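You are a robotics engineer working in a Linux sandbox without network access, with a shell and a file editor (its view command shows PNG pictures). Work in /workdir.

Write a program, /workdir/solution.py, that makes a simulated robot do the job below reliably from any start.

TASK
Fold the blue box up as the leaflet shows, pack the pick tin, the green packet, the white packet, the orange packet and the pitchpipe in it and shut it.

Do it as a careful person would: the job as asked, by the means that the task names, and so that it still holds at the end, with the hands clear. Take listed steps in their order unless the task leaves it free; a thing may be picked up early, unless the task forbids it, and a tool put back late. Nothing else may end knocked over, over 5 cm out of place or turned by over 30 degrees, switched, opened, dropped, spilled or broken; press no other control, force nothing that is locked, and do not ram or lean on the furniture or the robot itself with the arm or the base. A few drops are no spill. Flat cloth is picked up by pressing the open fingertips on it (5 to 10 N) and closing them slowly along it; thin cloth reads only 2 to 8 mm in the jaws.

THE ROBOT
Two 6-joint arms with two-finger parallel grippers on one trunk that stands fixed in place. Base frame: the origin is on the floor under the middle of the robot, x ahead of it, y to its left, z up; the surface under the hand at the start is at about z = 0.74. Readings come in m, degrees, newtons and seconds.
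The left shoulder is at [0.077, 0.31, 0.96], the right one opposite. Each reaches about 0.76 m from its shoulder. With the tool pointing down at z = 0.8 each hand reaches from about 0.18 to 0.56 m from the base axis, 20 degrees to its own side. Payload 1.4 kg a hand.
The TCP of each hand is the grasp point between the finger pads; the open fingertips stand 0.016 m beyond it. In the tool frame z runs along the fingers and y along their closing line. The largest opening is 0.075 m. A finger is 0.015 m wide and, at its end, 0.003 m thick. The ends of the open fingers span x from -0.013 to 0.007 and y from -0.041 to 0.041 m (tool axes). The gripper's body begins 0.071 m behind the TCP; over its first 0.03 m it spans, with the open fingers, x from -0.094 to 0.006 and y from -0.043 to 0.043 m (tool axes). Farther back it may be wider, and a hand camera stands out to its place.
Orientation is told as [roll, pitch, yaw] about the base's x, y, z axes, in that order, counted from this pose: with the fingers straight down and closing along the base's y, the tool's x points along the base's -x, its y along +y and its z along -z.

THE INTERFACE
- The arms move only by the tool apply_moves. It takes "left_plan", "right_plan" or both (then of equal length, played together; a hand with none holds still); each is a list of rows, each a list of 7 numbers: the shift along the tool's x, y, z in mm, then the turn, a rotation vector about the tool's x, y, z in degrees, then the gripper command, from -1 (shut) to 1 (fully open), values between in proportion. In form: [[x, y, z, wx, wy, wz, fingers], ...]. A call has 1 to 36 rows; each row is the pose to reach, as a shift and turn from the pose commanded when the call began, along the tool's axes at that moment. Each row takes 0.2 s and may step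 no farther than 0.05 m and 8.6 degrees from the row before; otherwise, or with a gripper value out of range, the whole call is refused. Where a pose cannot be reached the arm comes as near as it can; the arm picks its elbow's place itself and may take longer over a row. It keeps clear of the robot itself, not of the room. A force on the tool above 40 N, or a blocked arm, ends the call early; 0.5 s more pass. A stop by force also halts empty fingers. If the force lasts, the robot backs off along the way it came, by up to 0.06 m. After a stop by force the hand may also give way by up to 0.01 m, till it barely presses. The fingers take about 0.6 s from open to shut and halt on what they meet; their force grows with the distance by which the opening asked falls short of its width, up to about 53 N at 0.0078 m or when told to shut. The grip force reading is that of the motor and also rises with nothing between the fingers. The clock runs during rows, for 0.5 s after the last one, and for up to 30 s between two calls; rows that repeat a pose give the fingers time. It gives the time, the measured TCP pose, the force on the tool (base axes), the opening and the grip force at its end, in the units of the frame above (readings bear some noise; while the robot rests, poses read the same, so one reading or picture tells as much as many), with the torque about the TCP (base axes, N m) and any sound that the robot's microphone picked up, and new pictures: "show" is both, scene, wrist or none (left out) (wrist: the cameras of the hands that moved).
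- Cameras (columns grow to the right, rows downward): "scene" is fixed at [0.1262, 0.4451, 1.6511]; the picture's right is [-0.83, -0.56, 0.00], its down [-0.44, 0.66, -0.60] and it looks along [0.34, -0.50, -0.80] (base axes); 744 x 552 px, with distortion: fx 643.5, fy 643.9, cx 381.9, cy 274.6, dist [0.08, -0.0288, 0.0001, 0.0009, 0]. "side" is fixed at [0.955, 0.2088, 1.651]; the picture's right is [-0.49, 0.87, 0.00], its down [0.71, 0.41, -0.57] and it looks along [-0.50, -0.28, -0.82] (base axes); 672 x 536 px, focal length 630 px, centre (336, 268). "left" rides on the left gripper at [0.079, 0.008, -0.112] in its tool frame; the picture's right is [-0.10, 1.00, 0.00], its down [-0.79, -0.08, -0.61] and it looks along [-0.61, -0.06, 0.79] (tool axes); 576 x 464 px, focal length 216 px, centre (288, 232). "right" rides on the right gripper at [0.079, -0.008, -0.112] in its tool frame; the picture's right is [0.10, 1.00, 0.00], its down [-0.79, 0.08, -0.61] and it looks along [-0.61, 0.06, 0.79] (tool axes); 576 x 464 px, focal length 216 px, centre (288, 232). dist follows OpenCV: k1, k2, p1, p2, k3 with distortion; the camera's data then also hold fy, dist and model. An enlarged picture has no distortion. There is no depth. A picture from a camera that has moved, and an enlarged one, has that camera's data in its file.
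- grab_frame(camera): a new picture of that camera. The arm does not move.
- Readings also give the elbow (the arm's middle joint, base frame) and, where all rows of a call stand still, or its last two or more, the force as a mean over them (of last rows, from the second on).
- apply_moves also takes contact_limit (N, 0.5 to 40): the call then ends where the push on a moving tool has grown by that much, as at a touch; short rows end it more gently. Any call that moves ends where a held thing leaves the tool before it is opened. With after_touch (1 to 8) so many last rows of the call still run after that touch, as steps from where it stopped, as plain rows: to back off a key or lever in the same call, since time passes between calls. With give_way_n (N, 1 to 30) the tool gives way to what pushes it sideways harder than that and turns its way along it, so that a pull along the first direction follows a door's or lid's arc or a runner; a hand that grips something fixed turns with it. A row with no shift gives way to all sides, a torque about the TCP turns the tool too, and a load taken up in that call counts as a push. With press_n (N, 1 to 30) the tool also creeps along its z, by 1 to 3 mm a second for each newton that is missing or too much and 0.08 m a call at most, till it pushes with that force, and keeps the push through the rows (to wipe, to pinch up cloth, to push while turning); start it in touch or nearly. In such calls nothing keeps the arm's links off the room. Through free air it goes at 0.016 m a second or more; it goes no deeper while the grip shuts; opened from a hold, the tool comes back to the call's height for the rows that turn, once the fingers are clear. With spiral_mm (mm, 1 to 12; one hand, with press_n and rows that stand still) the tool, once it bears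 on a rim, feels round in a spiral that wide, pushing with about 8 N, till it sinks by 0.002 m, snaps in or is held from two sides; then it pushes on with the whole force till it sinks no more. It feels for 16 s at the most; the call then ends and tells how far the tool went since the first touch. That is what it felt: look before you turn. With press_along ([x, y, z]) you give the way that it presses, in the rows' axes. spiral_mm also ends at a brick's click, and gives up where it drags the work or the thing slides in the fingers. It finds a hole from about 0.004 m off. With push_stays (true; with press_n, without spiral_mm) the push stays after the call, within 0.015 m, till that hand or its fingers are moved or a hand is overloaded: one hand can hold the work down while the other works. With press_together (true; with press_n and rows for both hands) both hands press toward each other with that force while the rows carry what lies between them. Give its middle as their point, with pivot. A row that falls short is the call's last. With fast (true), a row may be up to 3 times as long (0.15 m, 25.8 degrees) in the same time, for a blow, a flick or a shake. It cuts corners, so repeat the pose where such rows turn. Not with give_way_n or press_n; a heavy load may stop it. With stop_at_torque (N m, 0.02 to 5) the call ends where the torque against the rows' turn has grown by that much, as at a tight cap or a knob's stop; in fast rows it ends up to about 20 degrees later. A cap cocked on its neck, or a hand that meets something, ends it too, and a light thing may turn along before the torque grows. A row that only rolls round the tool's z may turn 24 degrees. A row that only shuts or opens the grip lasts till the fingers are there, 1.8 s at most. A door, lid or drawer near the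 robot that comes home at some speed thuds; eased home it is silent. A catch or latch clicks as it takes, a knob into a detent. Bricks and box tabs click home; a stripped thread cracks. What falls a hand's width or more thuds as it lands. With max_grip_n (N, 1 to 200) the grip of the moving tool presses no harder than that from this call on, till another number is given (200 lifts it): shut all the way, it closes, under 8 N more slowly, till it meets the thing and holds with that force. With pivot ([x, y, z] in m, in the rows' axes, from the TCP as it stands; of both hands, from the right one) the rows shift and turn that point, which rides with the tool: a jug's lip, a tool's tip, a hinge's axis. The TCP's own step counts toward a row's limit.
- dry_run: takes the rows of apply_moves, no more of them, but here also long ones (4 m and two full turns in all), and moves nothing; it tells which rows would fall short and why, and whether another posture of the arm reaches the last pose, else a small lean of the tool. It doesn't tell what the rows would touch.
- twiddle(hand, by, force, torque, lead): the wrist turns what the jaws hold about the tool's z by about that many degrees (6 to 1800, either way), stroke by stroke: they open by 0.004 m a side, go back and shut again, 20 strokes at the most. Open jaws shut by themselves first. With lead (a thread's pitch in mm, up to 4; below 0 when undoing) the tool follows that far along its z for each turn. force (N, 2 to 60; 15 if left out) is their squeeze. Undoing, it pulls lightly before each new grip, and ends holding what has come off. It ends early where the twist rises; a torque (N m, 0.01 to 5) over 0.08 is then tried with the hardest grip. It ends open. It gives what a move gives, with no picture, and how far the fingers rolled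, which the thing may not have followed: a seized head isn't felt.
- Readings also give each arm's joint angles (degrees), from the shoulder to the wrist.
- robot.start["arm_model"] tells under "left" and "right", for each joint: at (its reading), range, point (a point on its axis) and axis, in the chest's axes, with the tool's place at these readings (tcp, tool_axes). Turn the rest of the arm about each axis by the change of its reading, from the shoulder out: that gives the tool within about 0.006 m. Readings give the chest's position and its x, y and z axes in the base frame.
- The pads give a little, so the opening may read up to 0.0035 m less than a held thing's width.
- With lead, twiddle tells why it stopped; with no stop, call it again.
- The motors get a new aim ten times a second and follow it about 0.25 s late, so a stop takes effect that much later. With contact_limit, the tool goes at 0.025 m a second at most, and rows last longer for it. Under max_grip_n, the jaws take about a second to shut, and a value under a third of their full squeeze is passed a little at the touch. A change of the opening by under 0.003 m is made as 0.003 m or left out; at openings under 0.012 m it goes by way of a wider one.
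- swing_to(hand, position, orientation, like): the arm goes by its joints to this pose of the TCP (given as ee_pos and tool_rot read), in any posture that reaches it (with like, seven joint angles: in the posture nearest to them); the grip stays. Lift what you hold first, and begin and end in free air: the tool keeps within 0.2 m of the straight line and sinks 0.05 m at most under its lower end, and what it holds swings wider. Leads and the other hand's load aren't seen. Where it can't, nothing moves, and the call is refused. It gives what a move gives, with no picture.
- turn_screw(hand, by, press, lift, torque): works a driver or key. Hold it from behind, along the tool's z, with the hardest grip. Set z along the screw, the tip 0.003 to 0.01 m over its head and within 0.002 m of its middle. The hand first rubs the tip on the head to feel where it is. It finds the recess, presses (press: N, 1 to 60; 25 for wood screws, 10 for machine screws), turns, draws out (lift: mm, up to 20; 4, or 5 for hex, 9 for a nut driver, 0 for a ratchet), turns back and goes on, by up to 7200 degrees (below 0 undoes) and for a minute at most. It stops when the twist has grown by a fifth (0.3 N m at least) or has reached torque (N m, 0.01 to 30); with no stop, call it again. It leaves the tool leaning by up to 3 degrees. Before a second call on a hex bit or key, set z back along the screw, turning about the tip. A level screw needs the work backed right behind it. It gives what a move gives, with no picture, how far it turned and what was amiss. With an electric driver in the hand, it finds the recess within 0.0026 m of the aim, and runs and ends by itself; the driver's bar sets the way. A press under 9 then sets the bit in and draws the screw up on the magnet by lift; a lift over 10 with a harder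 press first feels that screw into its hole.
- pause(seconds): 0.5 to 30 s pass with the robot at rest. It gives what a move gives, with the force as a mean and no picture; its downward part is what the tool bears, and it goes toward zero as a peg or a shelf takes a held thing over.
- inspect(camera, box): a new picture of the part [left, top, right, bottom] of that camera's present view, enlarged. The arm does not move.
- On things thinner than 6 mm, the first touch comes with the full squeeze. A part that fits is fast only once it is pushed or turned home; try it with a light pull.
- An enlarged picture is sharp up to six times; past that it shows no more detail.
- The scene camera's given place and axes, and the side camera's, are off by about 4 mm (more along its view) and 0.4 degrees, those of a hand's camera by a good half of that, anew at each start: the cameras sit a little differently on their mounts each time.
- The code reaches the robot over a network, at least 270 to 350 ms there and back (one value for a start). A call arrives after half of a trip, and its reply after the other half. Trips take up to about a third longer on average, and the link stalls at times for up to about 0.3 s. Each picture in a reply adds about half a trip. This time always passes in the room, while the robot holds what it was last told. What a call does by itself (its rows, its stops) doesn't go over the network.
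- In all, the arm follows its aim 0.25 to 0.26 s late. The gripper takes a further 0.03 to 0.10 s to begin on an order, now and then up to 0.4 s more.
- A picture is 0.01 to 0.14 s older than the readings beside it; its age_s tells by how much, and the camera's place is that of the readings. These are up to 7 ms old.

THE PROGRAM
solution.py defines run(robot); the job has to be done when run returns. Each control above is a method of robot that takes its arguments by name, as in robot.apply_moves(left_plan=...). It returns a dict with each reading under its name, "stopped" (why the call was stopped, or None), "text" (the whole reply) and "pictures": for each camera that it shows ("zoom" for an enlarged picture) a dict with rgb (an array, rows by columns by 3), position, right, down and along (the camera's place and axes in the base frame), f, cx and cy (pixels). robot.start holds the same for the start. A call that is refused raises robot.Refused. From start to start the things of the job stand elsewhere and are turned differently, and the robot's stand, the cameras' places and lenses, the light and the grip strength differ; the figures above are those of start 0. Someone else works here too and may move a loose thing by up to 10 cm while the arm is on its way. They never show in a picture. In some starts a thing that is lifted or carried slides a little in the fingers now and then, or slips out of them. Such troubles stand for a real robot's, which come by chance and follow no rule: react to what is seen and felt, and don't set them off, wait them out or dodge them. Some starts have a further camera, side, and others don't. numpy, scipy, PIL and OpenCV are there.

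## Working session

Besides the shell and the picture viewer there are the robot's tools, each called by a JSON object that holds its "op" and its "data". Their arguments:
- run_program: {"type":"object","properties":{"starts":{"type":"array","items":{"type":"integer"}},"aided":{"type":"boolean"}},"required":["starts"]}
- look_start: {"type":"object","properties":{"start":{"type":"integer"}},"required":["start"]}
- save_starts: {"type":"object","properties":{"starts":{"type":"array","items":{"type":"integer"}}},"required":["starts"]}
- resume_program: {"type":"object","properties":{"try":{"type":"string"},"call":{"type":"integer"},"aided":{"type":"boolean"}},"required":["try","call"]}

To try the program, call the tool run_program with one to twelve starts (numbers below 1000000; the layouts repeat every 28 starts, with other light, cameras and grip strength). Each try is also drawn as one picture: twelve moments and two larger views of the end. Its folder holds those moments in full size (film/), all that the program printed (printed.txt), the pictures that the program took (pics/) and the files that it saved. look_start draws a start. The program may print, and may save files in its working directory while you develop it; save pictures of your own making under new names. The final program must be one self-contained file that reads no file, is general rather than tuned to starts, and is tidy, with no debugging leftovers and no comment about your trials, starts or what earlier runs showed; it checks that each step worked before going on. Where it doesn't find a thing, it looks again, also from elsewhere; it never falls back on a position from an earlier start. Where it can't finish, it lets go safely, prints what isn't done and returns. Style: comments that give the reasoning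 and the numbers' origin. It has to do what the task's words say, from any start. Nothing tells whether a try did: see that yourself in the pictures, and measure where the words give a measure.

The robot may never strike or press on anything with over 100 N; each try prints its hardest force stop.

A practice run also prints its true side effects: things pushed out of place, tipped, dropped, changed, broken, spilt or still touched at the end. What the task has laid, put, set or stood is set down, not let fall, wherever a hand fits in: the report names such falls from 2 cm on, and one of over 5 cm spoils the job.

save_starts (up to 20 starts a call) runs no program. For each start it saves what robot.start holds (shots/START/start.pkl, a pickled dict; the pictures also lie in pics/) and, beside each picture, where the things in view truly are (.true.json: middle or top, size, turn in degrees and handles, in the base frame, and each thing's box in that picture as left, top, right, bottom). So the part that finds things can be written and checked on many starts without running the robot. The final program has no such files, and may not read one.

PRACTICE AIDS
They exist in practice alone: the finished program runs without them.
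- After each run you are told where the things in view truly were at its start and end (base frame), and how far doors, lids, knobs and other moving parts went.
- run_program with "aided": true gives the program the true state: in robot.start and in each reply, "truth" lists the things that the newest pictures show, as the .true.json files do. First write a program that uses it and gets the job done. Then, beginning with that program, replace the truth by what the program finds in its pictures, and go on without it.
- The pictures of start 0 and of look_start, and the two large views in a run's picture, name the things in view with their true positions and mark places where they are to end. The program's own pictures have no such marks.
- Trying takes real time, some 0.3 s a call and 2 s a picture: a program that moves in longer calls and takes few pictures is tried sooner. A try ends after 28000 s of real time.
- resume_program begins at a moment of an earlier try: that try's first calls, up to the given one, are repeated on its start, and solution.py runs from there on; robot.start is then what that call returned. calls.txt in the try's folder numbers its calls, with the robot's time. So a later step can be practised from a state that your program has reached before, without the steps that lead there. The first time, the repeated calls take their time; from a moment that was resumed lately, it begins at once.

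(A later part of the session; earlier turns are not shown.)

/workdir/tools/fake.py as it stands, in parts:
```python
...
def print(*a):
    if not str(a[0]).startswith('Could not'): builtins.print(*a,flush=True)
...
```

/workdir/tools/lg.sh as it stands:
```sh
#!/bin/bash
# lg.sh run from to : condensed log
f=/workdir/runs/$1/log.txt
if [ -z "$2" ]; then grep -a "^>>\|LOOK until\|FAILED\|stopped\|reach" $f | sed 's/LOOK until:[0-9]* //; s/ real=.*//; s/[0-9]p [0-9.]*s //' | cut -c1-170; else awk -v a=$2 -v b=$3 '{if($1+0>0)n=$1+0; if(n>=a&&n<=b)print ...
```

{"op": "run_program", "data": {"starts": [2,4,10], "aided": true}}

```text
start 2: the program ran to its end; ended at 718 s after 464 calls; force stops 3, the hardest at 48 N; side effects: none; picture: runs/063_start2/film.png
truly, at the start (base frame, m): blue box middle [0.457, -0.178, 0.741], turned -120.0 degrees; pick tin middle [0.551, -0.007, 0.748], turned -179.0 degrees; blue box inside top [0.458, -0.179, 0.743], turned -120.0 degrees; green packet middle [0.338, 0.058, 0.749], turned 90.0 degrees; white packet middle [0.659, 0.038, 0.748], turned -165.0 degrees; orange packet middle [0.352, -0.345, 0.75], turned -32.0 degrees; pitchpipe middle [0.517, -0.411, 0.748], turned 57.0 degrees; blue box right front ear middle [0.317, -0.224, 0.741], turned to -0.0 degrees (shut 90.0, open 0.0); blue box right side middle [0.401, -0.273, 0.741], turned to 0.0 degrees (shut 90.0, open 0.0); blue box front wall middle [0.375, -0.13, 0.741], turned to -0.0 degrees (shut 90.0, open 0.0); blue box wall top middle [0.352, -0.116, 0.741], turned to -0.0 degrees (shut 90.0, open 0.0); blue box right back ear middle [0.483, -0.321, 0.741], turned to 0.0 degrees (shut 90.0, open 0.0); blue box inner wall middle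 [0.329, -0.103, 0.741], turned to 0.0 degrees (shut 90.0, open 0.0); blue box left front ear middle [0.429, -0.034, 0.741], turned to -0.0 degrees (shut 90.0, open 0.0); blue box back wall middle [0.539, -0.227, 0.741], turned to -0.0 degrees (shut 90.0, open 0.0); hand brush middle [0.455, 0.335, 0.889], turned -88.0 degrees
truly, at the end (base frame, m): blue box middle [0.435, -0.089, 0.741], turned -81.0 degrees; pick tin middle [0.514, 0.114, 0.748], turned -175.0 degrees; blue box inside top [0.437, -0.089, 0.743], turned -81.0 degrees; green packet middle [0.36, 0.116, 0.749], turned 85.0 degrees; white packet middle [0.661, 0.08, 0.748], turned -171.0 degrees; orange packet middle [0.352, -0.345, 0.75], turned -32.0 degrees; pitchpipe middle [0.517, -0.411, 0.748], turned 57.0 degrees; blue box right back ear middle [0.542, -0.165, 0.765], turned to 1.3 degrees (shut 90.0, open 0.0); blue box left front ear middle [0.358, -0.034, 0.773], turned to 90.6 degrees (shut 90.0, open 0.0); blue box left side middle [0.421, 0.004, 0.764], turned to 72.0 degrees (shut 90.0, open 0.0); blue box left back ear middle [0.493, -0.011, 0.772], turned to 89.4 degrees (shut 90.0, open 0.0); blue box right side middle [0.449, -0.18, 0.765], turned to 77.8 degrees (shut 90.0, open 0.0); blue box right front ear middle [0.378, -0.161, 0.771], turned to 92.2 degrees (shut 90.0, open 0.0); blue box front wall middle [0.341, -0.103, 0.742], turned to 0.1 degrees (shut 90.0, open 0.0); blue box back wall middle [0.53, -0.075, 0.742], turned to 0.0 degrees (shut 90.0, open 0.0); blue box right lid wing middle [0.636, -0.16, 0.742], turned to 0.2 degrees (shut 90.0, open 0.0)
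truly, parts that move: blue box right front ear turns from 90 (shut) to 0 (open) degrees: -0 at the start, -3.4 to 162.8 on the way, 92.2 at the end; blue box right side turns from 90 (shut) to 0 (open) degrees: 0 at the start, -0.1 to 136.1 on the way, 77.8 at the end; blue box front wall turns from 90 (shut) to 0 (open) degrees: -0 at the start, -0 to 0.4 on the way, 0.1 at the end; blue box wall top turns from 90 (shut) to 0 (open) degrees: -0 at the start, -0 to 0.3 on the way, 0.3 at the end; blue box right back ear turns from 90 (shut) to 0 (open) degrees: 0 at the start, -3.3 to 1.9 on the way, 1.3 at the end; blue box inner wall turns from 90 (shut) to 0 (open) degrees: 0 at the start, 0 to 0 on the way, -0 at the end; blue box left front ear turns from 90 (shut) to 0 (open) degrees: -0 at the start, -8.6 to 159.6 on the way, 90.6 at the end; blue box back wall turns from 90 (shut) to 0 (open) degrees: -0 at the start, -0.1 to 0.3 on the way, 0 at the end
NOT DONE turn_ears: could not fold the right back ear in

start 4: the program ran to its end; ended at 1143 s after 673 calls; force stops 0; side effects: none; picture: runs/063_start4/film.png
truly, at the start (base frame, m): blue box middle [0.386, -0.065, 0.741], turned -100.0 degrees; pick tin middle [0.33, 0.201, 0.748], turned -133.0 degrees; blue box inside top [0.388, -0.065, 0.743], turned -100.0 degrees; green packet middle [0.545, 0.166, 0.749], turned 96.0 degrees; white packet middle [0.426, 0.125, 0.748], turned -156.0 degrees; orange packet middle [0.357, -0.264, 0.75], turned 94.0 degrees; pitchpipe middle [0.432, -0.356, 0.748], turned 138.0 degrees; hand brush middle [0.405, 0.385, 0.889], turned -88.0 degrees; blue box right side middle [0.368, -0.173, 0.741], turned to 0.0 degrees (shut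 90.0, open 0.0); blue box right front ear middle [0.272, -0.157, 0.741], turned to -0.0 degrees (shut 90.0, open 0.0); blue box right back ear middle [0.461, -0.189, 0.741], turned to 0.0 degrees (shut 90.0, open 0.0); blue box front wall middle [0.292, -0.049, 0.741], turned to -0.0 degrees (shut 90.0, open 0.0); blue box wall top middle [0.266, -0.044, 0.741], turned to -0.0 degrees (shut 90.0, open 0.0); blue box back wall middle [0.48, -0.081, 0.741], turned to -0.0 degrees (shut 90.0, open 0.0); blue box inner wall middle [0.24, -0.04, 0.741], turned to -0.0 degrees (shut 90.0, open 0.0); blue box right lid wing middle [0.555, -0.195, 0.741], turned to 0.0 degrees (shut 90.0, open 0.0)
truly, at the end (base frame, m): blue box middle [0.349, -0.095, 0.741], turned -93.0 degrees; pick tin middle [0.387, -0.06, 0.751], turned 87.0 degrees; blue box inside top [0.351, -0.095, 0.743], turned -93.0 degrees; green packet middle [0.331, -0.044, 0.752], turned -3.0 degrees; white packet middle [0.329, -0.092, 0.751], turned 177.0 degrees; orange packet middle [0.314, -0.145, 0.753], turned 177.0 degrees; pitchpipe middle [0.378, -0.141, 0.751], turned 135.0 degrees; blue box wall top middle [0.281, -0.091, 0.789], turned to 81.1 degrees (shut 90.0, open 0.0); blue box left side middle [0.354, -0.008, 0.765], turned to 89.6 degrees (shut 90.0, open 0.0); blue box inner wall middle [0.285, -0.091, 0.766], turned to 97.9 degrees (shut 90.0, open 0.0); blue box front wall middle [0.278, -0.091, 0.765], turned to 89.5 degrees (shut 90.0, open 0.0); blue box left back ear middle [0.421, -0.039, 0.765], turned to 90.0 degrees (shut 90.0, open 0.0); blue box right side middle [0.345, -0.182, 0.765], turned to 88.7 degrees (shut 90.0, open 0.0); blue box right back ear middle [0.413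, -0.159, 0.766], turned to 91.9 degrees (shut 90.0, open 0.0); blue box back wall middle [0.444, -0.1, 0.747], turned to 14.5 degrees (shut 90.0, open 0.0); blue box left lid wing middle [0.534, -0.025, 0.787], turned to 97.5 degrees (shut 90.0, open 0.0)
truly, parts that move: blue box right side turns from 90 (shut) to 0 (open) degrees: 0 at the start, -0.1 to 135.7 on the way, 88.7 at the end; blue box right front ear turns from 90 (shut) to 0 (open) degrees: -0 at the start, -2.5 to 156.2 on the way, 89.6 at the end; blue box right back ear turns from 90 (shut) to 0 (open) degrees: 0 at the start, -2.5 to 163.7 on the way, 91.9 at the end; blue box front wall turns from 90 (shut) to 0 (open) degrees: -0 at the start, -0.2 to 90.3 on the way, 89.5 at the end; blue box wall top turns from 90 (shut) to 0 (open) degrees: -0 at the start, -0.7 to 94.8 on the way, 81.1 at the end; blue box back wall turns from 90 (shut) to 0 (open) degrees: -0 at the start, -0.2 to 87.7 on the way, 14.5 at the end; blue box inner wall turns from 90 (shut) to 0 (open) degrees: -0 at the start, -0.4 to 108.3 on the way, 97.9 at the end; blue box right lid wing turns from 90 (shut) to 0 (open) degrees: 0 at the start, 0 to 160.4 on the way, 92.6 at the end
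NOT DONE pack: could not pack all five things

start 10: the program ran to its end; ended at 451 s after 273 calls; force stops 2, the hardest at 44 N; side effects: none; picture: runs/063_start10/film.png
truly, at the start (base frame, m): blue box middle [0.426, -0.097, 0.741], turned -89.0 degrees; pick tin middle [0.482, 0.156, 0.748], turned 23.0 degrees; blue box inside top [0.428, -0.097, 0.743], turned -89.0 degrees; green packet middle [0.315, 0.168, 0.749], turned -18.0 degrees; white packet middle [0.358, 0.085, 0.748], turned 4.0 degrees; orange packet middle [0.334, -0.267, 0.75], turned -6.0 degrees; pitchpipe middle [0.527, -0.336, 0.748], turned 12.0 degrees; blue box right front ear middle [0.331, -0.209, 0.741], turned to -0.0 degrees (shut 90.0, open 0.0); blue box right side middle [0.428, -0.207, 0.741], turned to 0.0 degrees (shut 90.0, open 0.0); blue box front wall middle [0.331, -0.098, 0.741], turned to -0.0 degrees (shut 90.0, open 0.0); blue box wall top middle [0.304, -0.099, 0.741], turned to -0.0 degrees (shut 90.0, open 0.0); blue box inner wall middle [0.277, -0.1, 0.741], turned to 0.0 degrees (shut 90.0, open 0.0); blue box left front ear middle [0.326, 0.011, 0.741], turned to -0.0 degrees (shut 90.0, open 0.0); blue box right back ear middle [0.523, -0.205, 0.741], turned to 0.0 degrees (shut 90.0, open 0.0); blue box left side middle [0.424, 0.014, 0.741], turned to 0.0 degrees (shut 90.0, open 0.0); blue box back wall middle [0.521, -0.095, 0.741], turned to -0.0 degrees (shut 90.0, open 0.0)
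truly, at the end (base frame, m): blue box middle [0.414, -0.079, 0.742], turned -98.0 degrees; pick tin middle [0.482, 0.156, 0.748], turned 23.0 degrees; blue box inside top [0.416, -0.079, 0.743], turned -98.0 degrees; green packet middle [0.315, 0.168, 0.749], turned -18.0 degrees; white packet middle [0.358, 0.085, 0.748], turned 4.0 degrees; orange packet middle [0.334, -0.267, 0.75], turned -6.0 degrees; pitchpipe middle [0.527, -0.336, 0.748], turned 12.0 degrees; blue box left side middle [0.427, 0.012, 0.765], turned to 78.3 degrees (shut 90.0, open 0.0); blue box inner wall middle [0.323, -0.066, 0.799], turned to 42.2 degrees (shut 90.0, open 0.0); blue box left front ear middle [0.355, -0.008, 0.77], turned to 89.9 degrees (shut 90.0, open 0.0); blue box left back ear middle [0.489, -0.023, 0.77], turned to 92.8 degrees (shut 90.0, open 0.0); blue box wall top middle [0.309, -0.065, 0.777], turned to 40.2 degrees (shut 90.0, open 0.0); blue box right front ear middle [0.338, -0.131, 0.77], turned to 89.6 degrees (shut 90.0, open 0.0); blue box front wall middle [0.326, -0.067, 0.758], turned to 43.6 degrees (shut 90.0, open 0.0); blue box back wall middle [0.509, -0.092, 0.742], turned to -0.0 degrees (shut 90.0, open 0.0); blue box right back ear middle [0.473, -0.152, 0.77], turned to 90.9 degrees (shut 90.0, open 0.0)
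truly, parts that move: blue box right front ear turns from 90 (shut) to 0 (open) degrees: -0 at the start, -5.7 to 157.6 on the way, 89.6 at the end; blue box right side turns from 90 (shut) to 0 (open) degrees: 0 at the start, 0 to 137.3 on the way, 78.8 at the end; blue box front wall turns from 90 (shut) to 0 (open) degrees: -0 at the start, -0.3 to 83.5 on the way, 43.6 at the end; blue box wall top turns from 90 (shut) to 0 (open) degrees: -0 at the start, -0 to 62 on the way, 40.2 at the end; blue box inner wall turns from 90 (shut) to 0 (open) degrees: 0 at the start, -0.4 to 72.2 on the way, 42.2 at the end; blue box left front ear turns from 90 (shut) to 0 (open) degrees: -0 at the start, -4 to 158.1 on the way, 89.9 at the end; blue box right back ear turns from 90 (shut) to 0 (open) degrees: 0 at the start, -5.7 to 160.9 on the way, 90.9 at the end; blue box left side turns from 90 (shut) to 0 (open) degrees: 0 at the start, -0.1 to 136.4 on the way, 78.3 at the end
NOT DONE build_front: could not lock the front wall
```

```bash
cd /workdir && tools/lg.sh 063_start4 | head -48 | cut -c1-140; echo; grep -a "LOCATE" runs/063_start4/log.txt | sed -n 1,22p | cut -c1-100
```

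```text
>> END survey call 23 t=27
24 reach_for_box:1229 l(-1,111,59)w0F(-2,2,0) r(-2,-113,59)w0F(-1,-1,1) box(0,-0,1)-0/0 
28 LOOK reach_for_box:1230 1009/968 e(0,-0)-0.3
>> END lay_out call 39 t=49
52 575/554 e(2,-2)0.3 ls:3(0)
66 618/612 e(1,-1)-0.1 ls:15(14)
80 900/847 e(0,1)-0.3 ls:77(79)
94 689/674 e(1,-0)-0.3 rs:11(11)
108 922/837 e(0,1)-0.2 rs:77(78)
>> END raise_sides call 108 t=180
123 938/901 e(-0,0)-0.3 ls:75(76) lfe:90(90)
138 820/761 e(1,1)-0.4 ls:72(71) lbe:91(91)
153 937/881 e(0,1)-0.2 rs:73(74) rfe:88(89)
168 900/816 e(-0,0)-0.2 rs:69(72) rbe:94(93)
>> END turn_ears call 168 t=282
182 637/572 e(0,1)0.2 inner:2(0)
196 628/580 e(-0,1)0.3 inner:10(10)
212 roll_inner_wall:1526 l(6,84,3)w2F(-2,1,3) r(-63,-45,11)w8F(1,0,0) box(2,-1,1)0/0 inner:108 stopped in row 3 (right hand): the held thing
222 909/841 e(-0,-0)-0.1 front:88(89) top:76(80) inner:15(98) ls:90(89) rs:89(89)
223 reach_for_box:1229 r(-2,-90,75)w45F(-3,0,0) box(-0,-0,1)-0/0 
226 LOOK reach_for_box:1230 739/641 e(-0,0)-0.2 inner:15(98)
255 916/804 e(0,1)-0.5 front:88(89) top:78(80) inner:100(98) ls:91(91) rs:90(89)
>> END build_front call 255 t=442
268 590/523 e(0,0)0.4 floor:0(0) back:35(34)
>> END crease_back call 268 t=474
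284 893/828 e(0,0)0.3 back:15(34) flap:7(9)
285 roll_tray:1548 l(-7,52,122)w57F(3,-3,0) r(219,-36,121)w50F(3,2,0) box(0,0,1)0/0 back:17 right hand out of reach, approached as far as th
>> Could not crease the back wall (out of reach); looking again.
292 929/848 e(0,0)0.4
293 roll_tray:1548 r(219,-36,123)w63F(5,2,-1) box(0,0,1)0/0 right hand out of reach, approached as far as the arm can: row 2 (row 2: the arm
>> Could not crease the back wall (out of reach); looking again.
300 854/808 e(0,0)0.3
313 586/517 e(-0,0)0.3 floor:0(0) back:38(38)
329 913/842 e(-0,1)0.1 back:11(10) flap:51(51)
>> END fold_flap call 329 t=584
341 434/400 e(0,-2)-0.3 lw:1(0)
353 414/380 e(0,-2)0.4 lw:1(0)
365 410/383 e(0,-2)0.4 lw:1(0)
378 398/380 e(1,-2)-0.3 lw:4(3)
>> Could not fold the left wing (could not prise up the left wing); looking again.
384 426/408 e(1,-2)-0.3
398 375/357 e(0,-2)-0.6 lw:19(18)
>> Could not fold the left wing (the box has been moved); looking again.
410 462/445 e(-0,0)-0.6 ls:96(90)
411 reach_for_box:1229 r(2,-87,72)w44F(2,0,-1) box(-0,0,1)-1/0 
414 LOOK reach_for_box:1230 661/605 e(0,-0)-0.2
434 436/401 e(1,1)-0.3 lw:96(98)
448 508/479 e(0,-1)-0.2 rw:15(14)

466 LOCATE carry:1151 3p green:(1,2)0 moved 2
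476 LOCATE carry:1151 3p white:(-0,1)0 moved 2
486 LOCATE carry:1170 3p white:(-0,5)-1 moved 5
493 LOCATE carry:1151 3p orang:(1,-0)-4 moved 3
503 LOCATE carry:1170 3p orang:(-12,-2)-87 moved 8
510 LOCATE carry:1151 3p pitch:(2,-0)0 moved 2
520 LOCATE carry:1170 3p pitch:(0,-2)0 moved 5
527 LOCATE carry:1151 3p pick :(-2,1)1 moved 3
537 LOCATE carry:1170 3p pick :(2,-3)1 moved 6
544 LOCATE carry:1151 3p pick :(-2,1)1 moved 6
559 LOCATE carry:1170 7p pick :(-45,-238)9 moved 243
567 LOCATE carry:1151 3p pick :(-39,-306)9 moved 68
574 LOCATE carry:1151 3p green:(-1,-0)0 moved 3
584 LOCATE carry:1170 3p green:(1,3)1 moved 2
591 LOCATE carry:1151 3p green:(1,3)1 moved 0
601 LOCATE carry:1170 3p green:(-7,2)3 moved 9
```

```bash
cd /workdir && tools/lg.sh 063_start2 | tail -22 | cut -c1-150; echo; tools/lg.sh 063_start10 | tail -16 | cut -c1-190
```

```text
260 761/705 e(-1,-1)-0.4 ls:3(4)
>> Could not fold the left side (could not prise up the left side); looking again.
266 809/755 e(-1,-1)-0.4
267 reach_for_box:1229 l(-3,111,60)w0F(4,-2,0) r(1,-113,59)w0F(0,1,2) box(-1,-1,2)-0/0 
271 LOOK reach_for_box:1230 955/920 e(-0,-1)-0.3
294 706/698 e(-1,-1)-0.8 ls:16(15)
308 925/900 e(-1,-1)-0.9 ls:78(79)
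309 prise:1351 box(-1,-1,1)-1/0 right hand out of reach, approached as far as the arm can: row 19 (row 19: the arm can't take that p
>> Could not prise up the right side (out of reach); looking again.
314 673/658 e(-1,-1)-0.9
328 786/765 e(-0,-0)-0.4 rs:11(11)
342 954/935 e(-1,-0)-0.1 rs:18(20)
356 948/902 e(-1,-0)-0.1 rs:77(78)
>> END raise_sides call 356 t=542
371 964/902 e(-1,-0)-0.0 ls:74(74) lfe:91(91)
386 731/715 e(-1,-1)-0.1 ls:72(72) lbe:92(92)
401 862/832 e(-1,-1)-0.1 rs:72(74) rfe:92(92)
416 801/751 e(-1,-1)-0.1 rs:77(78) rbe:2(2)
431 795/761 e(-1,-1)-0.7 rs:77(78) rbe:2(2)
446 773/748 e(-1,-1)-0.4 rs:77(78) rbe:2(2)
461 774/745 e(-2,-1)0.0 rs:77(78) rbe:2(2)
>> NOT DONE turn_ears: could not fold the right back ear in

137 918/875 e(-0,0)0.9 rs:74(76) rfe:89(90)
152 828/762 e(0,0)-0.0 rs:70(72) rbe:92(91)
>> END turn_ears call 152 t=244
166 683/660 e(1,1)-0.2 inner:8(8)
177 roll_inner_wall:1519 l(7,82,4)w2F(0,0,2) r(-57,-47,45)w39F(-2,3,19) box(6,-1,1)3/0 rfe:119 inner:72 top:42 front:79 rs:92 stopped in row 13 (right hand): the force on
>> Could not lock the front wall (stopped in row 13 (right hand): the force on the tool passed its limit at 44 N (the readings are from after the stop); the commanded pos
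184 992/810 e(0,-0)0.9 front:43(44) top:80(40) inner:3(47) ls:80(78) rs:77(79)
218 955/811 e(-1,0)0.8 front:37(41) top:91(40) inner:97(47) ls:79(78) lfe:83(90) rs:78(79)
219 reach_for_box:1229 r(-5,-92,67)w44F(0,0,1) box(-1,0,2)1/0 
222 LOOK reach_for_box:1230 743/664 e(-0,-0)0.8 top:92(40) inner:96(47)
251 roll_front:1481 l(5,87,4)w2F(1,0,3) r(-82,-44,50)w8F(1,-3,17) box(-11,3,2)-7/0 inner:69 lfe:94 top:57 stopped in row 5 (right hand): the force on the tool passed its 
>> Could not lock the front wall (stopped in row 5 (right hand): the force on the tool passed its limit at 44 N (the readings are from after the stop); the commanded pose
258 965/769 e(-1,0)-0.0 front:41(44) top:99(40) inner:99(42) ls:78(78) rs:78(79)
>> Could not lock the front wall (the box has been moved); looking again.
270 1054/843 e(-1,-0)0.1 top:99(40) inner:98(42)
>> NOT DONE build_front: could not lock the front wall
```

```bash
cd /workdir && tools/lg.sh 063_start4 44 52 110; tools/lg.sh 063_start4 58 63 110 | grep prise; tools/lg.sh 063_start4 172 196 110 | grep prise; tools/lg.sh 063_start4 330 398 110 | grep "prise:13[5-6]" | grep -v "r([0-9-]*,[0-9-]*,[5-9][0-9])"| head -32;  grep -a -o "CRASH\|SURVEY.*" runs/063_start[24]/log.txt | cut -c100-330
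```

```text
44 prise:1353 r(0,103,10)w72F(-3,-4,1) box(2,-1,2)-0/0 
45 prise:1354 r(-0,103,0)w72F(-3,-4,12) box(2,-1,2)-0/0 
46 prise:1355 r(0,110,-0)w38F(2,3,12) box(2,-5,1)1/0 
47 prise:1361 r(1,101,3)w21F(3,2,17) box(2,-3,2)1/0 
48 prise:1365 r(0,119,21)w72F(-5,-3,1) box(2,-9,1)1/0 
49 prise:1367 r(-1,102,72)w72F(6,5,-1) box(2,-9,1)1/0 
52 LOOK until:1021 3p 0.3s 575/554 e(2,-2)0.3 ls:3(0)
58 prise:1354 r(-1,102,0)w72F(-3,-5,13) box(2,-2,1)0/0 
59 prise:1355 r(0,109,-0)w39F(-1,-1,12) box(2,-4,1)0/0 ls:2 
60 prise:1361 r(-0,106,5)w39F(2,3,22) box(2,-4,1)0/0 ls:21 
61 prise:1361 r(-0,103,11)w39F(2,1,21) box(2,-4,1)0/0 ls:35 
62 prise:1365 r(-0,114,27)w72F(-2,-1,-1) box(2,-8,1)0/0 ls:14 
63 prise:1367 r(-1,102,79)w72F(-7,-5,0) box(2,-8,1)0/0 
172 LOOK prise:1351 3p 0.2s 703/615 e(-0,1)-0.4
173 prise:1353 r(-143,-47,9)w72F(0,-1,2) box(-0,1,1)-0/0 
174 prise:1354 r(-148,-47,-1)w72F(0,-1,12) box(-0,1,2)-0/0 
175 prise:1355 r(-145,-48,-1)w60F(0,0,11) box(-2,1,2)-0/0 
176 prise:1361 r(-144,-48,8)w47F(3,2,13) box(-2,1,2)-0/0 
177 prise:1361 r(-133,-45,6)w0F(0,1,-1) box(-7,1,2)-0/0 
178 prise:1365 r(-144,-46,27)w72F(2,1,-1) box(-2,-0,2)1/0 rfe:104 rs:73 
179 prise:1367 r(-141,-46,81)w72F(4,3,-1) box(-2,-0,2)1/0 rfe:89 
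183 prise:1351 r(-143,-46,70)w72F(2,1,1) box(0,1,2)0/0 
186 LOOK prise:1351 3p 0.2s 690/605 e(0,0)0.2
187 prise:1353 r(-142,-47,10)w72F(2,0,-1) box(0,0,2)0/0 
188 prise:1354 r(-146,-47,-1)w72F(-2,-1,11) box(0,0,2)0/0 
189 prise:1355 r(-146,-48,-1)w56F(-1,2,13) box(-1,0,2)0/0 
190 prise:1361 r(-146,-49,9)w52F(0,1,15) box(-1,0,2)0/0 inner:12 top:12 
191 prise:1361 r(-144,-49,15)w44F(3,3,11) box(0,0,2)0/0 inner:29 top:8 rfe:92 ls:75 
192 prise:1365 r(-147,-47,28)w72F(3,2,-2) box(3,-1,2)0/0 inner:10 top:-1 rfe:94 
193 prise:1367 r(-141,-47,79)w72F(4,2,-2) box(3,-1,2)0/0 rfe:89 
333 LOOK prise:1351 3p 0.2s 434/405 e(1,-3)0.1
334 prise:1353 r(196,90,13)w71F(-4,-1,0) box(1,-3,7)0/5 
335 prise:1354 r(192,91,2)w70F(2,-2,16) box(2,-2,12)0/9 
336 prise:1355 r(195,102,2)w34F(-2,0,13) box(2,-2,15)0/11 lw:3 
337 prise:1365 r(194,109,11)w72F(3,3,-1) box(0,-6,13)-1/9 lw:0 
345 LOOK prise:1351 3p 0.2s 425/400 e(0,-2)-0.3
346 prise:1353 r(196,90,14)w72F(-3,-3,1) box(0,-2,8)-0/5 
347 prise:1354 r(192,90,2)w72F(1,0,16) box(1,-3,14)-0/10 
348 prise:1355 r(195,102,2)w35F(2,4,13) box(1,-3,16)-0/11 lw:3 
349 prise:1365 r(194,109,12)w72F(-2,-1,-1) box(-1,-7,12)-1/9 lw:0 
357 LOOK prise:1351 3p 0.2s 409/386 e(0,-2)0.4
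358 prise:1353 r(193,91,13)w72F(-3,-1,0) box(1,-2,10)0/7 
359 prise:1354 r(191,91,2)w71F(1,-1,16) box(2,-2,15)0/11 
360 prise:1355 r(194,103,2)w34F(2,4,13) box(2,-2,16)0/12 lw:3 
361 prise:1365 r(195,108,12)w72F(-1,-1,-1) box(1,-7,13)-1/9 lw:0 
369 LOOK prise:1351 3p 0.2s 410/387 e(0,-2)0.4
370 prise:1353 r(195,89,13)w72F(-1,-1,2) box(1,-2,10)0/7 
371 prise:1354 r(191,90,2)w72F(-2,-3,16) box(1,-2,15)0/11 
372 prise:1355 r(195,102,2)w37F(-2,0,12) box(2,-2,17)0/12 lw:3 ls:90 
373 prise:1361 r(193,93,4)w23F(0,-1,17) box(2,-2,17)0/12 
374 prise:1365 r(195,106,25)w72F(-5,-3,1) box(-0,-6,11)-1/8 
388 LOOK prise:1351 3p 0.2s 405/387 e(1,-2)-0.3
389 prise:1353 r(192,88,12)w74F(-2,-2,1) box(2,-2,11)-0/8 
390 prise:1354 r(189,88,2)w74F(-4,-6,17) box(2,-2,15)-0/11 
391 prise:1355 r(192,97,0)w47F(0,3,14) box(3,-2,17)-0/13 lw:5 
392 prise:1361 r(191,95,6)w41F(-3,1,20) box(3,-2,17)-0/13 lw:29 
393 prise:1361 r(192,93,12)w35F(1,6,9) box(3,-2,17)-0/13 lw:42 
394 prise:1365 r(192,96,28)w72F(-1,0,-2) box(1,-8,15)-1/11 lw:18 
k :(1,-1)5 green:(4,2)0 white:(1,-0)3 orang:(-2,1)2 pitch:(-1,-1)0 off {'left': ([ 0. ,  1.2, -1.2,  2.4,  2.8,  0.1]), 'right': ([ 0.1, -1.2,  1.6, -2.4, -2.3, -1.8])}
:(-0,3)7 green:(1,0)-6 white:(-0,3)0 orang:(-1,2)2 pitch:(2,-2)0 off {'left': ([ 0.5, -0. ,  0.7, -0.3,  1.7,  0.8]), 'right': ([ 0.9,  0.1,  0.3, -1. ,  1.7,  2.7])}
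```

```bash
cd /workdir && tools/lg.sh 063_start2 60 260 120 | grep -v "LOOK\|let_go\|rise:9\|carry\|LOCATE" | head -64
```

```text
66 reach_for_box:1229 l(3,113,59)w0F(-9,2,0) r(-0,-110,61)w0F(0,0,0) box(-0,0,1)-0/0 
71 drag:1254 l(-2,113,1)w0F(3,-1,11) r(-1,-112,4)w0F(-1,-1,13) box(0,-0,1)-0/0 
72 drag:1257 l(10,101,4)w0F(4,-4,2) r(-15,-130,5)w0F(-4,-5,12) box(10,-30,2)-14/0 
73 drag:1257 l(-3,115,4)w0F(4,-4,3) r(-6,-115,4)w0F(-6,-6,12) box(9,-16,1)-10/0 
74 drag:1257 l(-4,114,3)w0F(-2,1,8) r(-6,-113,4)w0F(-7,-8,12) box(10,-15,1)-10/0 
75 drag:1257 l(-3,114,2)w0F(-2,2,11) r(-5,-113,4)w0F(-6,-7,12) box(10,-15,1)-10/0 
76 drag:1257 l(-3,115,2)w0F(-4,3,13) r(-5,-113,4)w0F(-5,-7,12) box(10,-15,1)-10/0 
77 drag:1262 l(-3,116,72)w0F(4,-2,-1) r(-7,-114,72)w0F(0,-1,-2) box(10,-15,2)-10/0 
82 reach_for_box:1229 l(1,112,59)w0F(-8,4,0) r(-1,-110,59)w0F(0,1,1) box(-0,-1,2)-1/0 
87 drag:1254 l(-2,114,0)w0F(1,0,6) r(-0,-112,5)w0F(0,2,15) box(0,-1,1)-0/0 
88 drag:1257 l(17,102,2)w0F(7,-4,4) r(-9,-119,4)w0F(-1,-1,17) box(8,-14,1)-9/0 
89 drag:1257 l(-2,111,2)w0F(6,-5,4) r(-8,-116,4)w0F(-5,-4,16) box(5,-10,1)-7/0 
90 drag:1257 l(-5,116,2)w0F(6,-4,5) r(-7,-115,4)w0F(-6,-4,16) box(4,-10,1)-7/0 
91 drag:1257 l(-5,116,1)w0F(-2,0,6) r(-6,-115,4)w0F(-7,-5,14) box(4,-10,1)-7/0 
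92 drag:1257 l(-4,115,1)w0F(-3,2,7) r(-6,-114,4)w0F(-5,-6,16) box(4,-10,1)-7/0 
93 drag:1262 l(-4,115,71)w0F(5,-4,0) r(-7,-117,72)w0F(1,0,-2) box(4,-10,2)-7/0 
98 reach_for_box:1229 l(0,112,58)w0F(-5,2,0) r(-1,-112,59)w0F(-1,0,0) box(-1,-1,2)-1/0 
103 drag:1254 l(-2,113,1)w0F(4,-3,6) r(-2,-113,4)w0F(-2,0,15) box(-1,-1,1)-1/0 
104 drag:1257 l(13,105,1)w0F(2,-1,5) r(-10,-117,4)w0F(-3,-2,18) box(4,-10,1)-7/0 
105 drag:1257 l(2,109,2)w0F(6,-4,4) r(-9,-116,4)w0F(-5,-4,17) box(3,-9,1)-6/0 
106 drag:1257 l(-1,112,2)w0F(6,-4,4) r(-8,-115,4)w0F(-6,-4,16) box(2,-8,1)-6/0 
107 drag:1257 l(-2,113,2)w0F(1,0,5) r(-7,-114,4)w0F(-6,-4,14) box(2,-7,2)-5/0 
108 drag:1257 l(-5,116,1)w0F(-2,1,4) r(-7,-113,5)w0F(-6,-4,13) box(1,-6,2)-5/0 
109 drag:1262 l(-4,116,70)w0F(0,0,-2) r(-8,-115,70)w0F(0,0,-3) box(1,-6,2)-4/0 
>> END lay_out call 113 t=143 real=205 cpu=9
114 prise:1351 r(-2,102,71)w72F(-6,-5,0) box(-1,-1,2)-0/0 
118 prise:1353 r(-2,102,13)w72F(-4,-5,3) box(-1,-2,2)0/0 
119 prise:1354 r(-3,102,9)w72F(1,-4,22) box(-1,-2,2)0/0 
120 prise:1355 r(-2,120,7)w0F(0,1,21) box(-2,-5,2)0/0 
121 prise:1365 r(-0,136,10)w72F(3,3,-1) box(-3,18,2)0/0 
122 prise:1367 r(1,101,69)w72F(-6,-5,-1) box(-4,18,2)0/0 
126 prise:1351 r(-0,100,70)w72F(0,0,2) box(-1,-0,2)-0/0 
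130 prise:1353 r(-2,104,14)w72F(-1,-1,1) box(-2,-1,2)-0/0 
131 prise:1354 r(-10,98,-1)w72F(2,0,10) box(-1,-0,2)-0/0 
132 prise:1355 r(1,112,6)w59F(2,0,20) box(-2,1,1)-1/0 
133 prise:1361 r(21,127,35)w58F(-4,-5,13) box(-2,1,1)-1/0 ls:5 stopped in row 3 (right hand): the force on the tool pass
>> Could not prise up the left side (stopped in row 3 (right hand): the force on the tool passed its limit at 48 N (the 
140 prise:1351 r(1,103,68)w73F(3,3,1) box(-1,-2,1)-1/0 
144 prise:1353 r(-2,99,12)w73F(-4,-4,7) box(-1,-1,3)-1/1 ls:1 
145 prise:1354 r(-5,98,8)w73F(3,-3,25) box(-1,-1,3)-1/1 
146 prise:1355 r(-5,114,5)w18F(2,2,23) box(-1,-2,2)-1/1 
147 prise:1365 r(-4,114,10)w31F(4,1,7) box(-1,-1,3)0/1 stopped in row 1 (right hand): the force on the tool passed its l
>> Could not prise up the left side (stopped in row 1 (right hand): the force on the tool passed its limit at 40 N (the 
154 prise:1351 r(1,101,66)w72F(2,3,-2) box(-1,-1,1)-1/0 
158 prise:1353 r(5,106,24)w72F(1,-4,23) box(-0,-1,3)-1/1 ls:1 lfe:2 lbe:2 
159 prise:1354 r(-9,94,9)w72F(1,-4,26) box(-0,-1,3)-1/1 
160 prise:1355 r(-7,113,6)w12F(0,2,23) box(-1,-2,3)-1/1 
161 prise:1365 r(1,129,11)w72F(6,3,6) box(-3,30,1)-3/0 
162 prise:1367 r(-2,101,65)w72F(1,1,-2) box(-3,29,2)-3/0 ls:4 
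>> Could not fold the left side (could not prise up the left side); looking again.
180 reach_for_box:1229 box(-1,-1,2)-0/0 left hand out of reach, approached as far as the arm can: row 23 (row 23: the ar
>> Could not fold the left side (out of reach); looking again.
186 reach_for_box:1229 l(-26,117,58)w0F(5,-1,-1) r(-0,-114,59)w0F(0,0,1) box(-0,-1,2)-0/0 
191 drag:1254 l(-30,121,0)w0F(1,-1,8) r(-1,-114,5)w0F(-1,-1,14) box(-0,-1,1)-0/0 ls:-0 
192 drag:1257 l(-30,143,0)w0F(-2,5,6) r(-7,-92,5)w0F(-1,5,13) box(-3,26,1)-3/0 
193 drag:1257 l(-18,121,-1)w0F(-5,5,8) r(0,-116,5)w0F(-3,6,14) box(5,4,1)-4/0 
194 drag:1257 l(-18,121,-1)w0F(-5,5,9) r(0,-115,4)w0F(-4,3,14) box(5,4,1)-4/0 
195 drag:1257 l(-18,121,-1)w0F(-5,5,8) r(0,-115,5)w0F(-3,2,16) box(5,4,1)-4/0 
196 drag:1257 l(-18,121,-1)w0F(-4,4,9) r(-0,-115,5)w0F(-2,1,16) box(5,4,1)-4/0 
197 drag:1262 l(-40,134,70)w0F(3,-3,-2) r(-1,-117,71)w0F(-1,0,-1) box(2,5,2)-3/0 ls:3 
202 prise:1351 box(-1,-1,2)-1/0 left hand out of reach, approached as far as the arm can: row 18 (row 18: joint 4 at its
>> Could not prise up the left side (out of reach); looking again.
209 prise:1351 r(2,102,72)w72F(0,0,1) box(-1,-2,2)-1/0 
213 prise:1353 r(3,103,13)w72F(0,0,3) box(-2,-1,2)-1/0 
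```

```bash
cd /workdir && grep -a "out of reach, app" runs/063_start2/log.txt | cut -c1-40 ; ls runs/063_start2/pics | sed -n '60,100p' | grep png | tr '\n' ' '; python3 - <<'E'
import pickle,glob,numpy as np
for n in (117,129,143,157,212):
    try: d=pickle.load(open(f'/workdir/runs/063_start2/look{n}.pkl','rb'))
    except: continue
    r=d['pics'][0][1]; print(n,r['left_joint angles'],r['right_joint angles'],r['left_ee_pos'],r['right_ee_pos'])
E
```

```text
180 reach_for_box:1229 box(-1,-1,2)-0/0 
202 prise:1351 box(-1,-1,2)-1/0 left han
309 prise:1351 box(-1,-1,1)-1/0 right ha
059_side.png 060_scene.png 061_right.png 064_side.png 065_scene.png 066_left.png 076_side.png 077_scene.png 078_left.png 080_side.png 081_scene.png 082_left.png 083_right.png 093_side.png 094_scene.png 095_left.png 096_right.png 098_side.png 099_scene.png 100_left.png 101_right.png 117 [-20.9, -2.2, 0.0, 94.7, 84.8, 87.4, -56.0] [35.0, 64.4, 0.0, 42.0, 75.5, 92.4, 40.9] [0.2777, 0.4142, 1.0305] [0.4312, -0.0131, 0.8227]
129 [-21.2, -2.3, 0.0, 94.5, 85.1, 87.1, -56.1] [36.8, 69.6, 0.0, 31.9, 80.2, 92.7, 42.2] [0.2769, 0.4144, 1.0314] [0.4311, 0.0044, 0.8216]
143 [-21.1, -2.1, 0.0, 94.3, 85.3, 87.2, -56.1] [37.1, 72.4, 0.0, 27.0, 82.1, 92.9, 43.3] [0.2771, 0.4142, 1.0315] [0.4334, 0.01, 0.8185]
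157 [-21.1, -2.2, 0.0, 94.4, 85.2, 87.2, -56.0] [37.3, 76.6, 0.0, 19.2, 86.9, 93.1, 43.5] [0.2766, 0.4141, 1.0313] [0.4318, 0.0101, 0.8166]
212 [-20.3, -2.0, 0.0, 93.4, 86.3, 87.9, -55.5] [36.1, 69.1, 0.0, 32.7, 80.2, 92.5, 40.2] [0.2764, 0.4123, 1.0353] [0.4328, -0.0017, 0.823]
```

View /workdir/runs/063_start2/film.png

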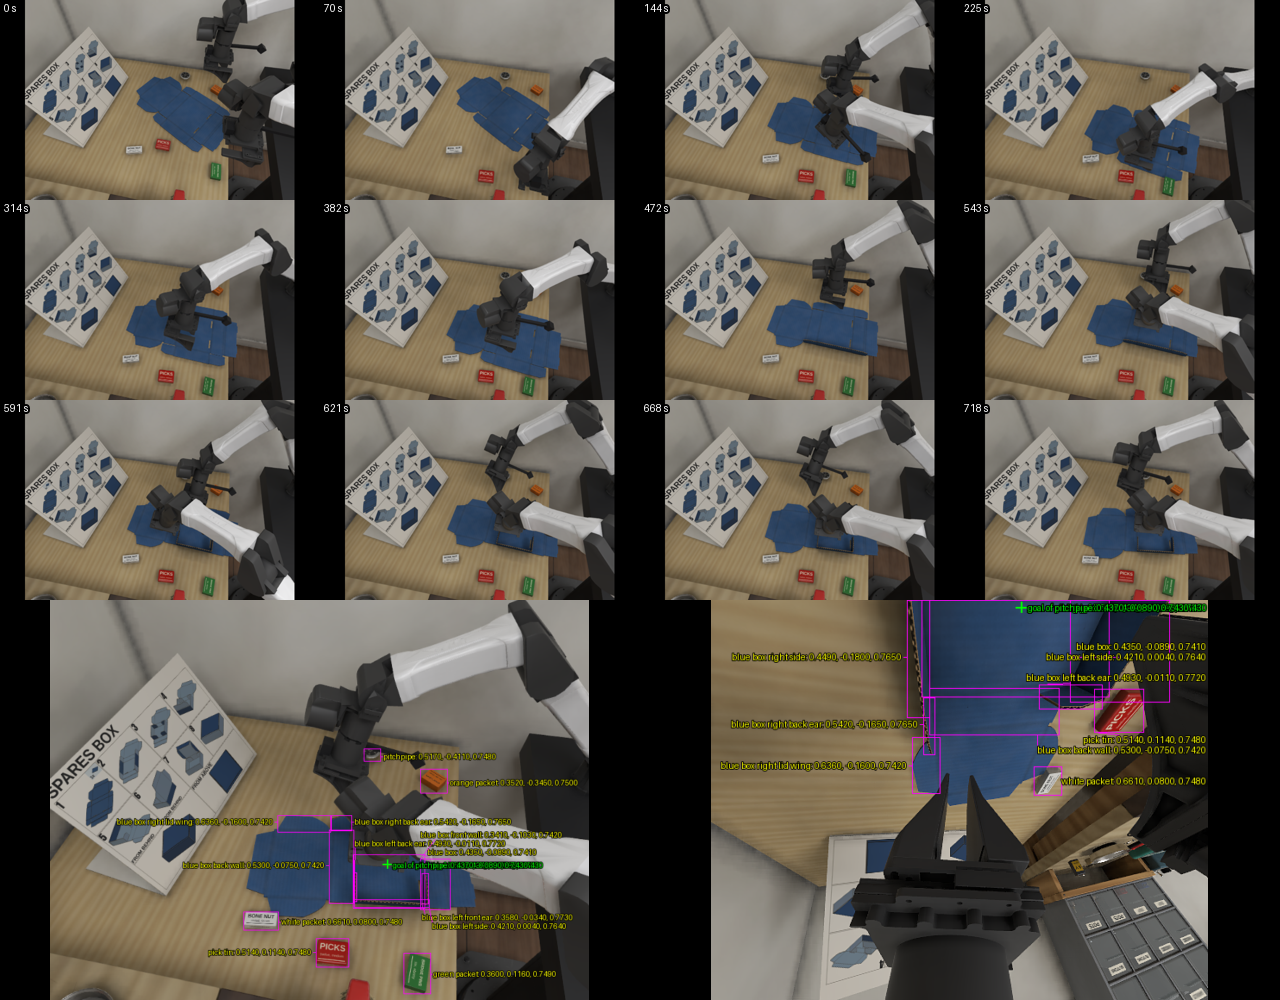

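```bash
cd /workdir && tools/lg.sh 063_start2 402 414 130; tools/lg.sh 063_start10 167 178 170; tools/lg.sh 063_start4 197 220 150; python3 -c "
import pickle;s=pickle.load(open('shots/0/start.pkl','rb'));print(s['arm_model']['left']['range'])"; grep -n "out of reach" runs/063_start2/calls.txt | head -3
```

```text
402 turn_ear:1436 l(-3,28,70)w0F(-4,3,0) r(113,-130,64)w0F(-5,0,1) box(-1,-1,1)-0/0 
406 LOOK turn_ear:1436 4p 0.3s 849/779 e(-1,-2)-0.0
407 turn_ear:1438 l(-2,27,15)w0F(0,0,2) box(-1,-2,1)-0/0 
408 turn_ear:1438 l(-5,30,-5)w0F(-1,3,24) box(-1,-2,1)-0/0 
409 turn_ear:1439 r(113,-116,7)w0F(-3,0,2) box(-1,-2,1)-0/0 
410 turn_ear:1440 l(-6,31,-4)w0F(0,4,24) r(54,-94,17)w0F(6,-6,8) box(-0,1,1)1/0 rs:92 rbe:2 
411 turn_ear:1443 l(-5,32,-5)w0F(1,5,24) r(96,-69,69)w0F(0,1,-2) box(2,4,1)3/0 rs:78 
412 turn_ear:1445 l(-3,28,68)w0F(3,-1,-2) box(2,4,1)3/0 
167 roll_front:1469 l(6,109,69)w35F(0,1,1) r(-186,-45,79)w0F(0,0,2) box(1,1,2)-0/0 
171 LOOK roll_front:1469 4p 0.3s 1051/968 e(0,0)-0.1
172 roll_front:1471 l(4,90,15)w35F(-4,4,1) box(0,0,2)-0/0 
173 roll_front:1472 l(5,84,2)w2F(-2,1,14) r(-186,-46,78)w0F(1,1,1) box(0,-1,1)-0/0 ls:88 
174 roll_inner_wall:1515 r(-185,-45,4)w0F(-1,1,2) box(0,-1,1)-0/0 
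175 roll_inner_wall:1516 l(6,84,2)w2F(0,1,14) r(-163,-51,28)w0F(-6,0,-2) box(5,-1,1)3/0 inner:18 top:8 front:5 
176 roll_inner_wall:1517 l(6,84,2)w2F(0,1,14) r(-65,-47,71)w20F(-5,-1,4) box(5,0,1)3/0 inner:30 top:56 front:63 
177 roll_inner_wall:1519 l(7,82,4)w2F(0,0,2) r(-57,-47,45)w39F(-2,3,19) box(6,-1,1)3/0 rfe:119 inner:72 top:42 front:79 rs:92 stopped in row 13 (right hand): the force on
>> Could not lock the front wall (stopped in row 13 (right hand): the force on the tool passed its limit at 44 N (the readings are from after the stop); the commanded pos
178 let_go:1007 l(7,88,4)w18F(0,3,4) r(-56,-47,45)w39F(-2,3,18) box(6,-1,1)3/0 ls:85 
197 roll_front:1469 l(6,105,71)w34F(0,0,2) r(-185,-44,78)w0F(1,0,0) box(-0,1,2)0/0 
201 LOOK roll_front:1469 4p 0.3s 994/859 e(-0,0)0.4
202 roll_front:1471 l(5,90,14)w34F(-4,3,2) box(-0,0,2)0/0 
203 roll_front:1472 l(5,85,1)w2F(-3,3,14) r(-186,-45,78)w0F(0,0,1) box(-0,-2,1)-1/0 ls:89 
204 roll_inner_wall:1515 r(-186,-44,2)w0F(0,1,2) box(-0,-2,1)-1/0 
205 roll_inner_wall:1516 l(5,85,1)w2F(-2,2,14) r(-159,-49,29)w0F(-5,0,0) box(3,-2,1)1/0 inner:22 top:8 front:6 
206 roll_inner_wall:1517 l(5,85,1)w2F(-1,2,15) r(-67,-47,70)w20F(-5,-1,3) box(4,-2,1)1/0 rfe:92 front:90 
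207 roll_inner_wall:1519 l(5,85,1)w2F(0,-1,14) r(-58,-45,22)w30F(0,-1,5) box(2,-1,1)0/0 rfe:89 inner:55 top:89 front:88 rs:89 
208 roll_inner_wall:1523 l(5,85,1)w2F(0,0,14) r(-58,-44,10)w24F(0,0,5) box(2,-1,1)0/0 inner:64 top:95 
209 roll_inner_wall:1526 l(5,85,1)w2F(1,0,15) r(-58,-44,10)w23F(1,0,6) box(2,-1,1)0/0 inner:67 top:93 
210 roll_inner_wall:1526 l(5,85,1)w2F(1,0,15) r(-59,-45,11)w19F(-4,-1,4) box(2,-1,1)0/0 inner:83 front:89 top:82 
211 roll_inner_wall:1526 l(5,85,1)w2F(1,0,15) r(-62,-45,11)w14F(1,1,3) box(2,-1,1)0/0 inner:101 top:72 
212 roll_inner_wall:1526 l(6,84,3)w2F(-2,1,3) r(-63,-45,11)w8F(1,0,0) box(2,-1,1)0/0 inner:108 stopped in row 3 (right hand): the held thing left the 
213 roll_inner_wall:1530 r(-65,-44,11)w8F(5,2,3) box(2,-1,2)0/0 
214 roll_inner_wall:1531 l(6,84,3)w2F(-1,0,3) r(-70,-55,78)w40F(1,0,-2) box(2,-2,1)0/0 top:74 inner:105 
215 roll_front:1480 r(-65,-45,58)w0F(-1,-1,2) box(2,-2,1)0/0 
216 roll_front:1481 l(6,84,3)w2F(0,0,3) r(-70,-51,47)w0F(0,0,16) box(2,-1,2)0/0 top:80 inner:98 heard: click, click
217 roll_front:1482 r(-66,-45,73)w0F(1,0,-2) box(2,-1,1)0/0 
218 roll_front:1483 l(5,88,69)w29F(3,-2,-2) box(2,-7,1)1/0 
[[-148.0, 173.0], [-88.0, 118.0], [0.0, 0.0], [2.0, 175.0], [-88.0, 88.0], [2.0, 178.0], [-118.0, 118.0]]
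```

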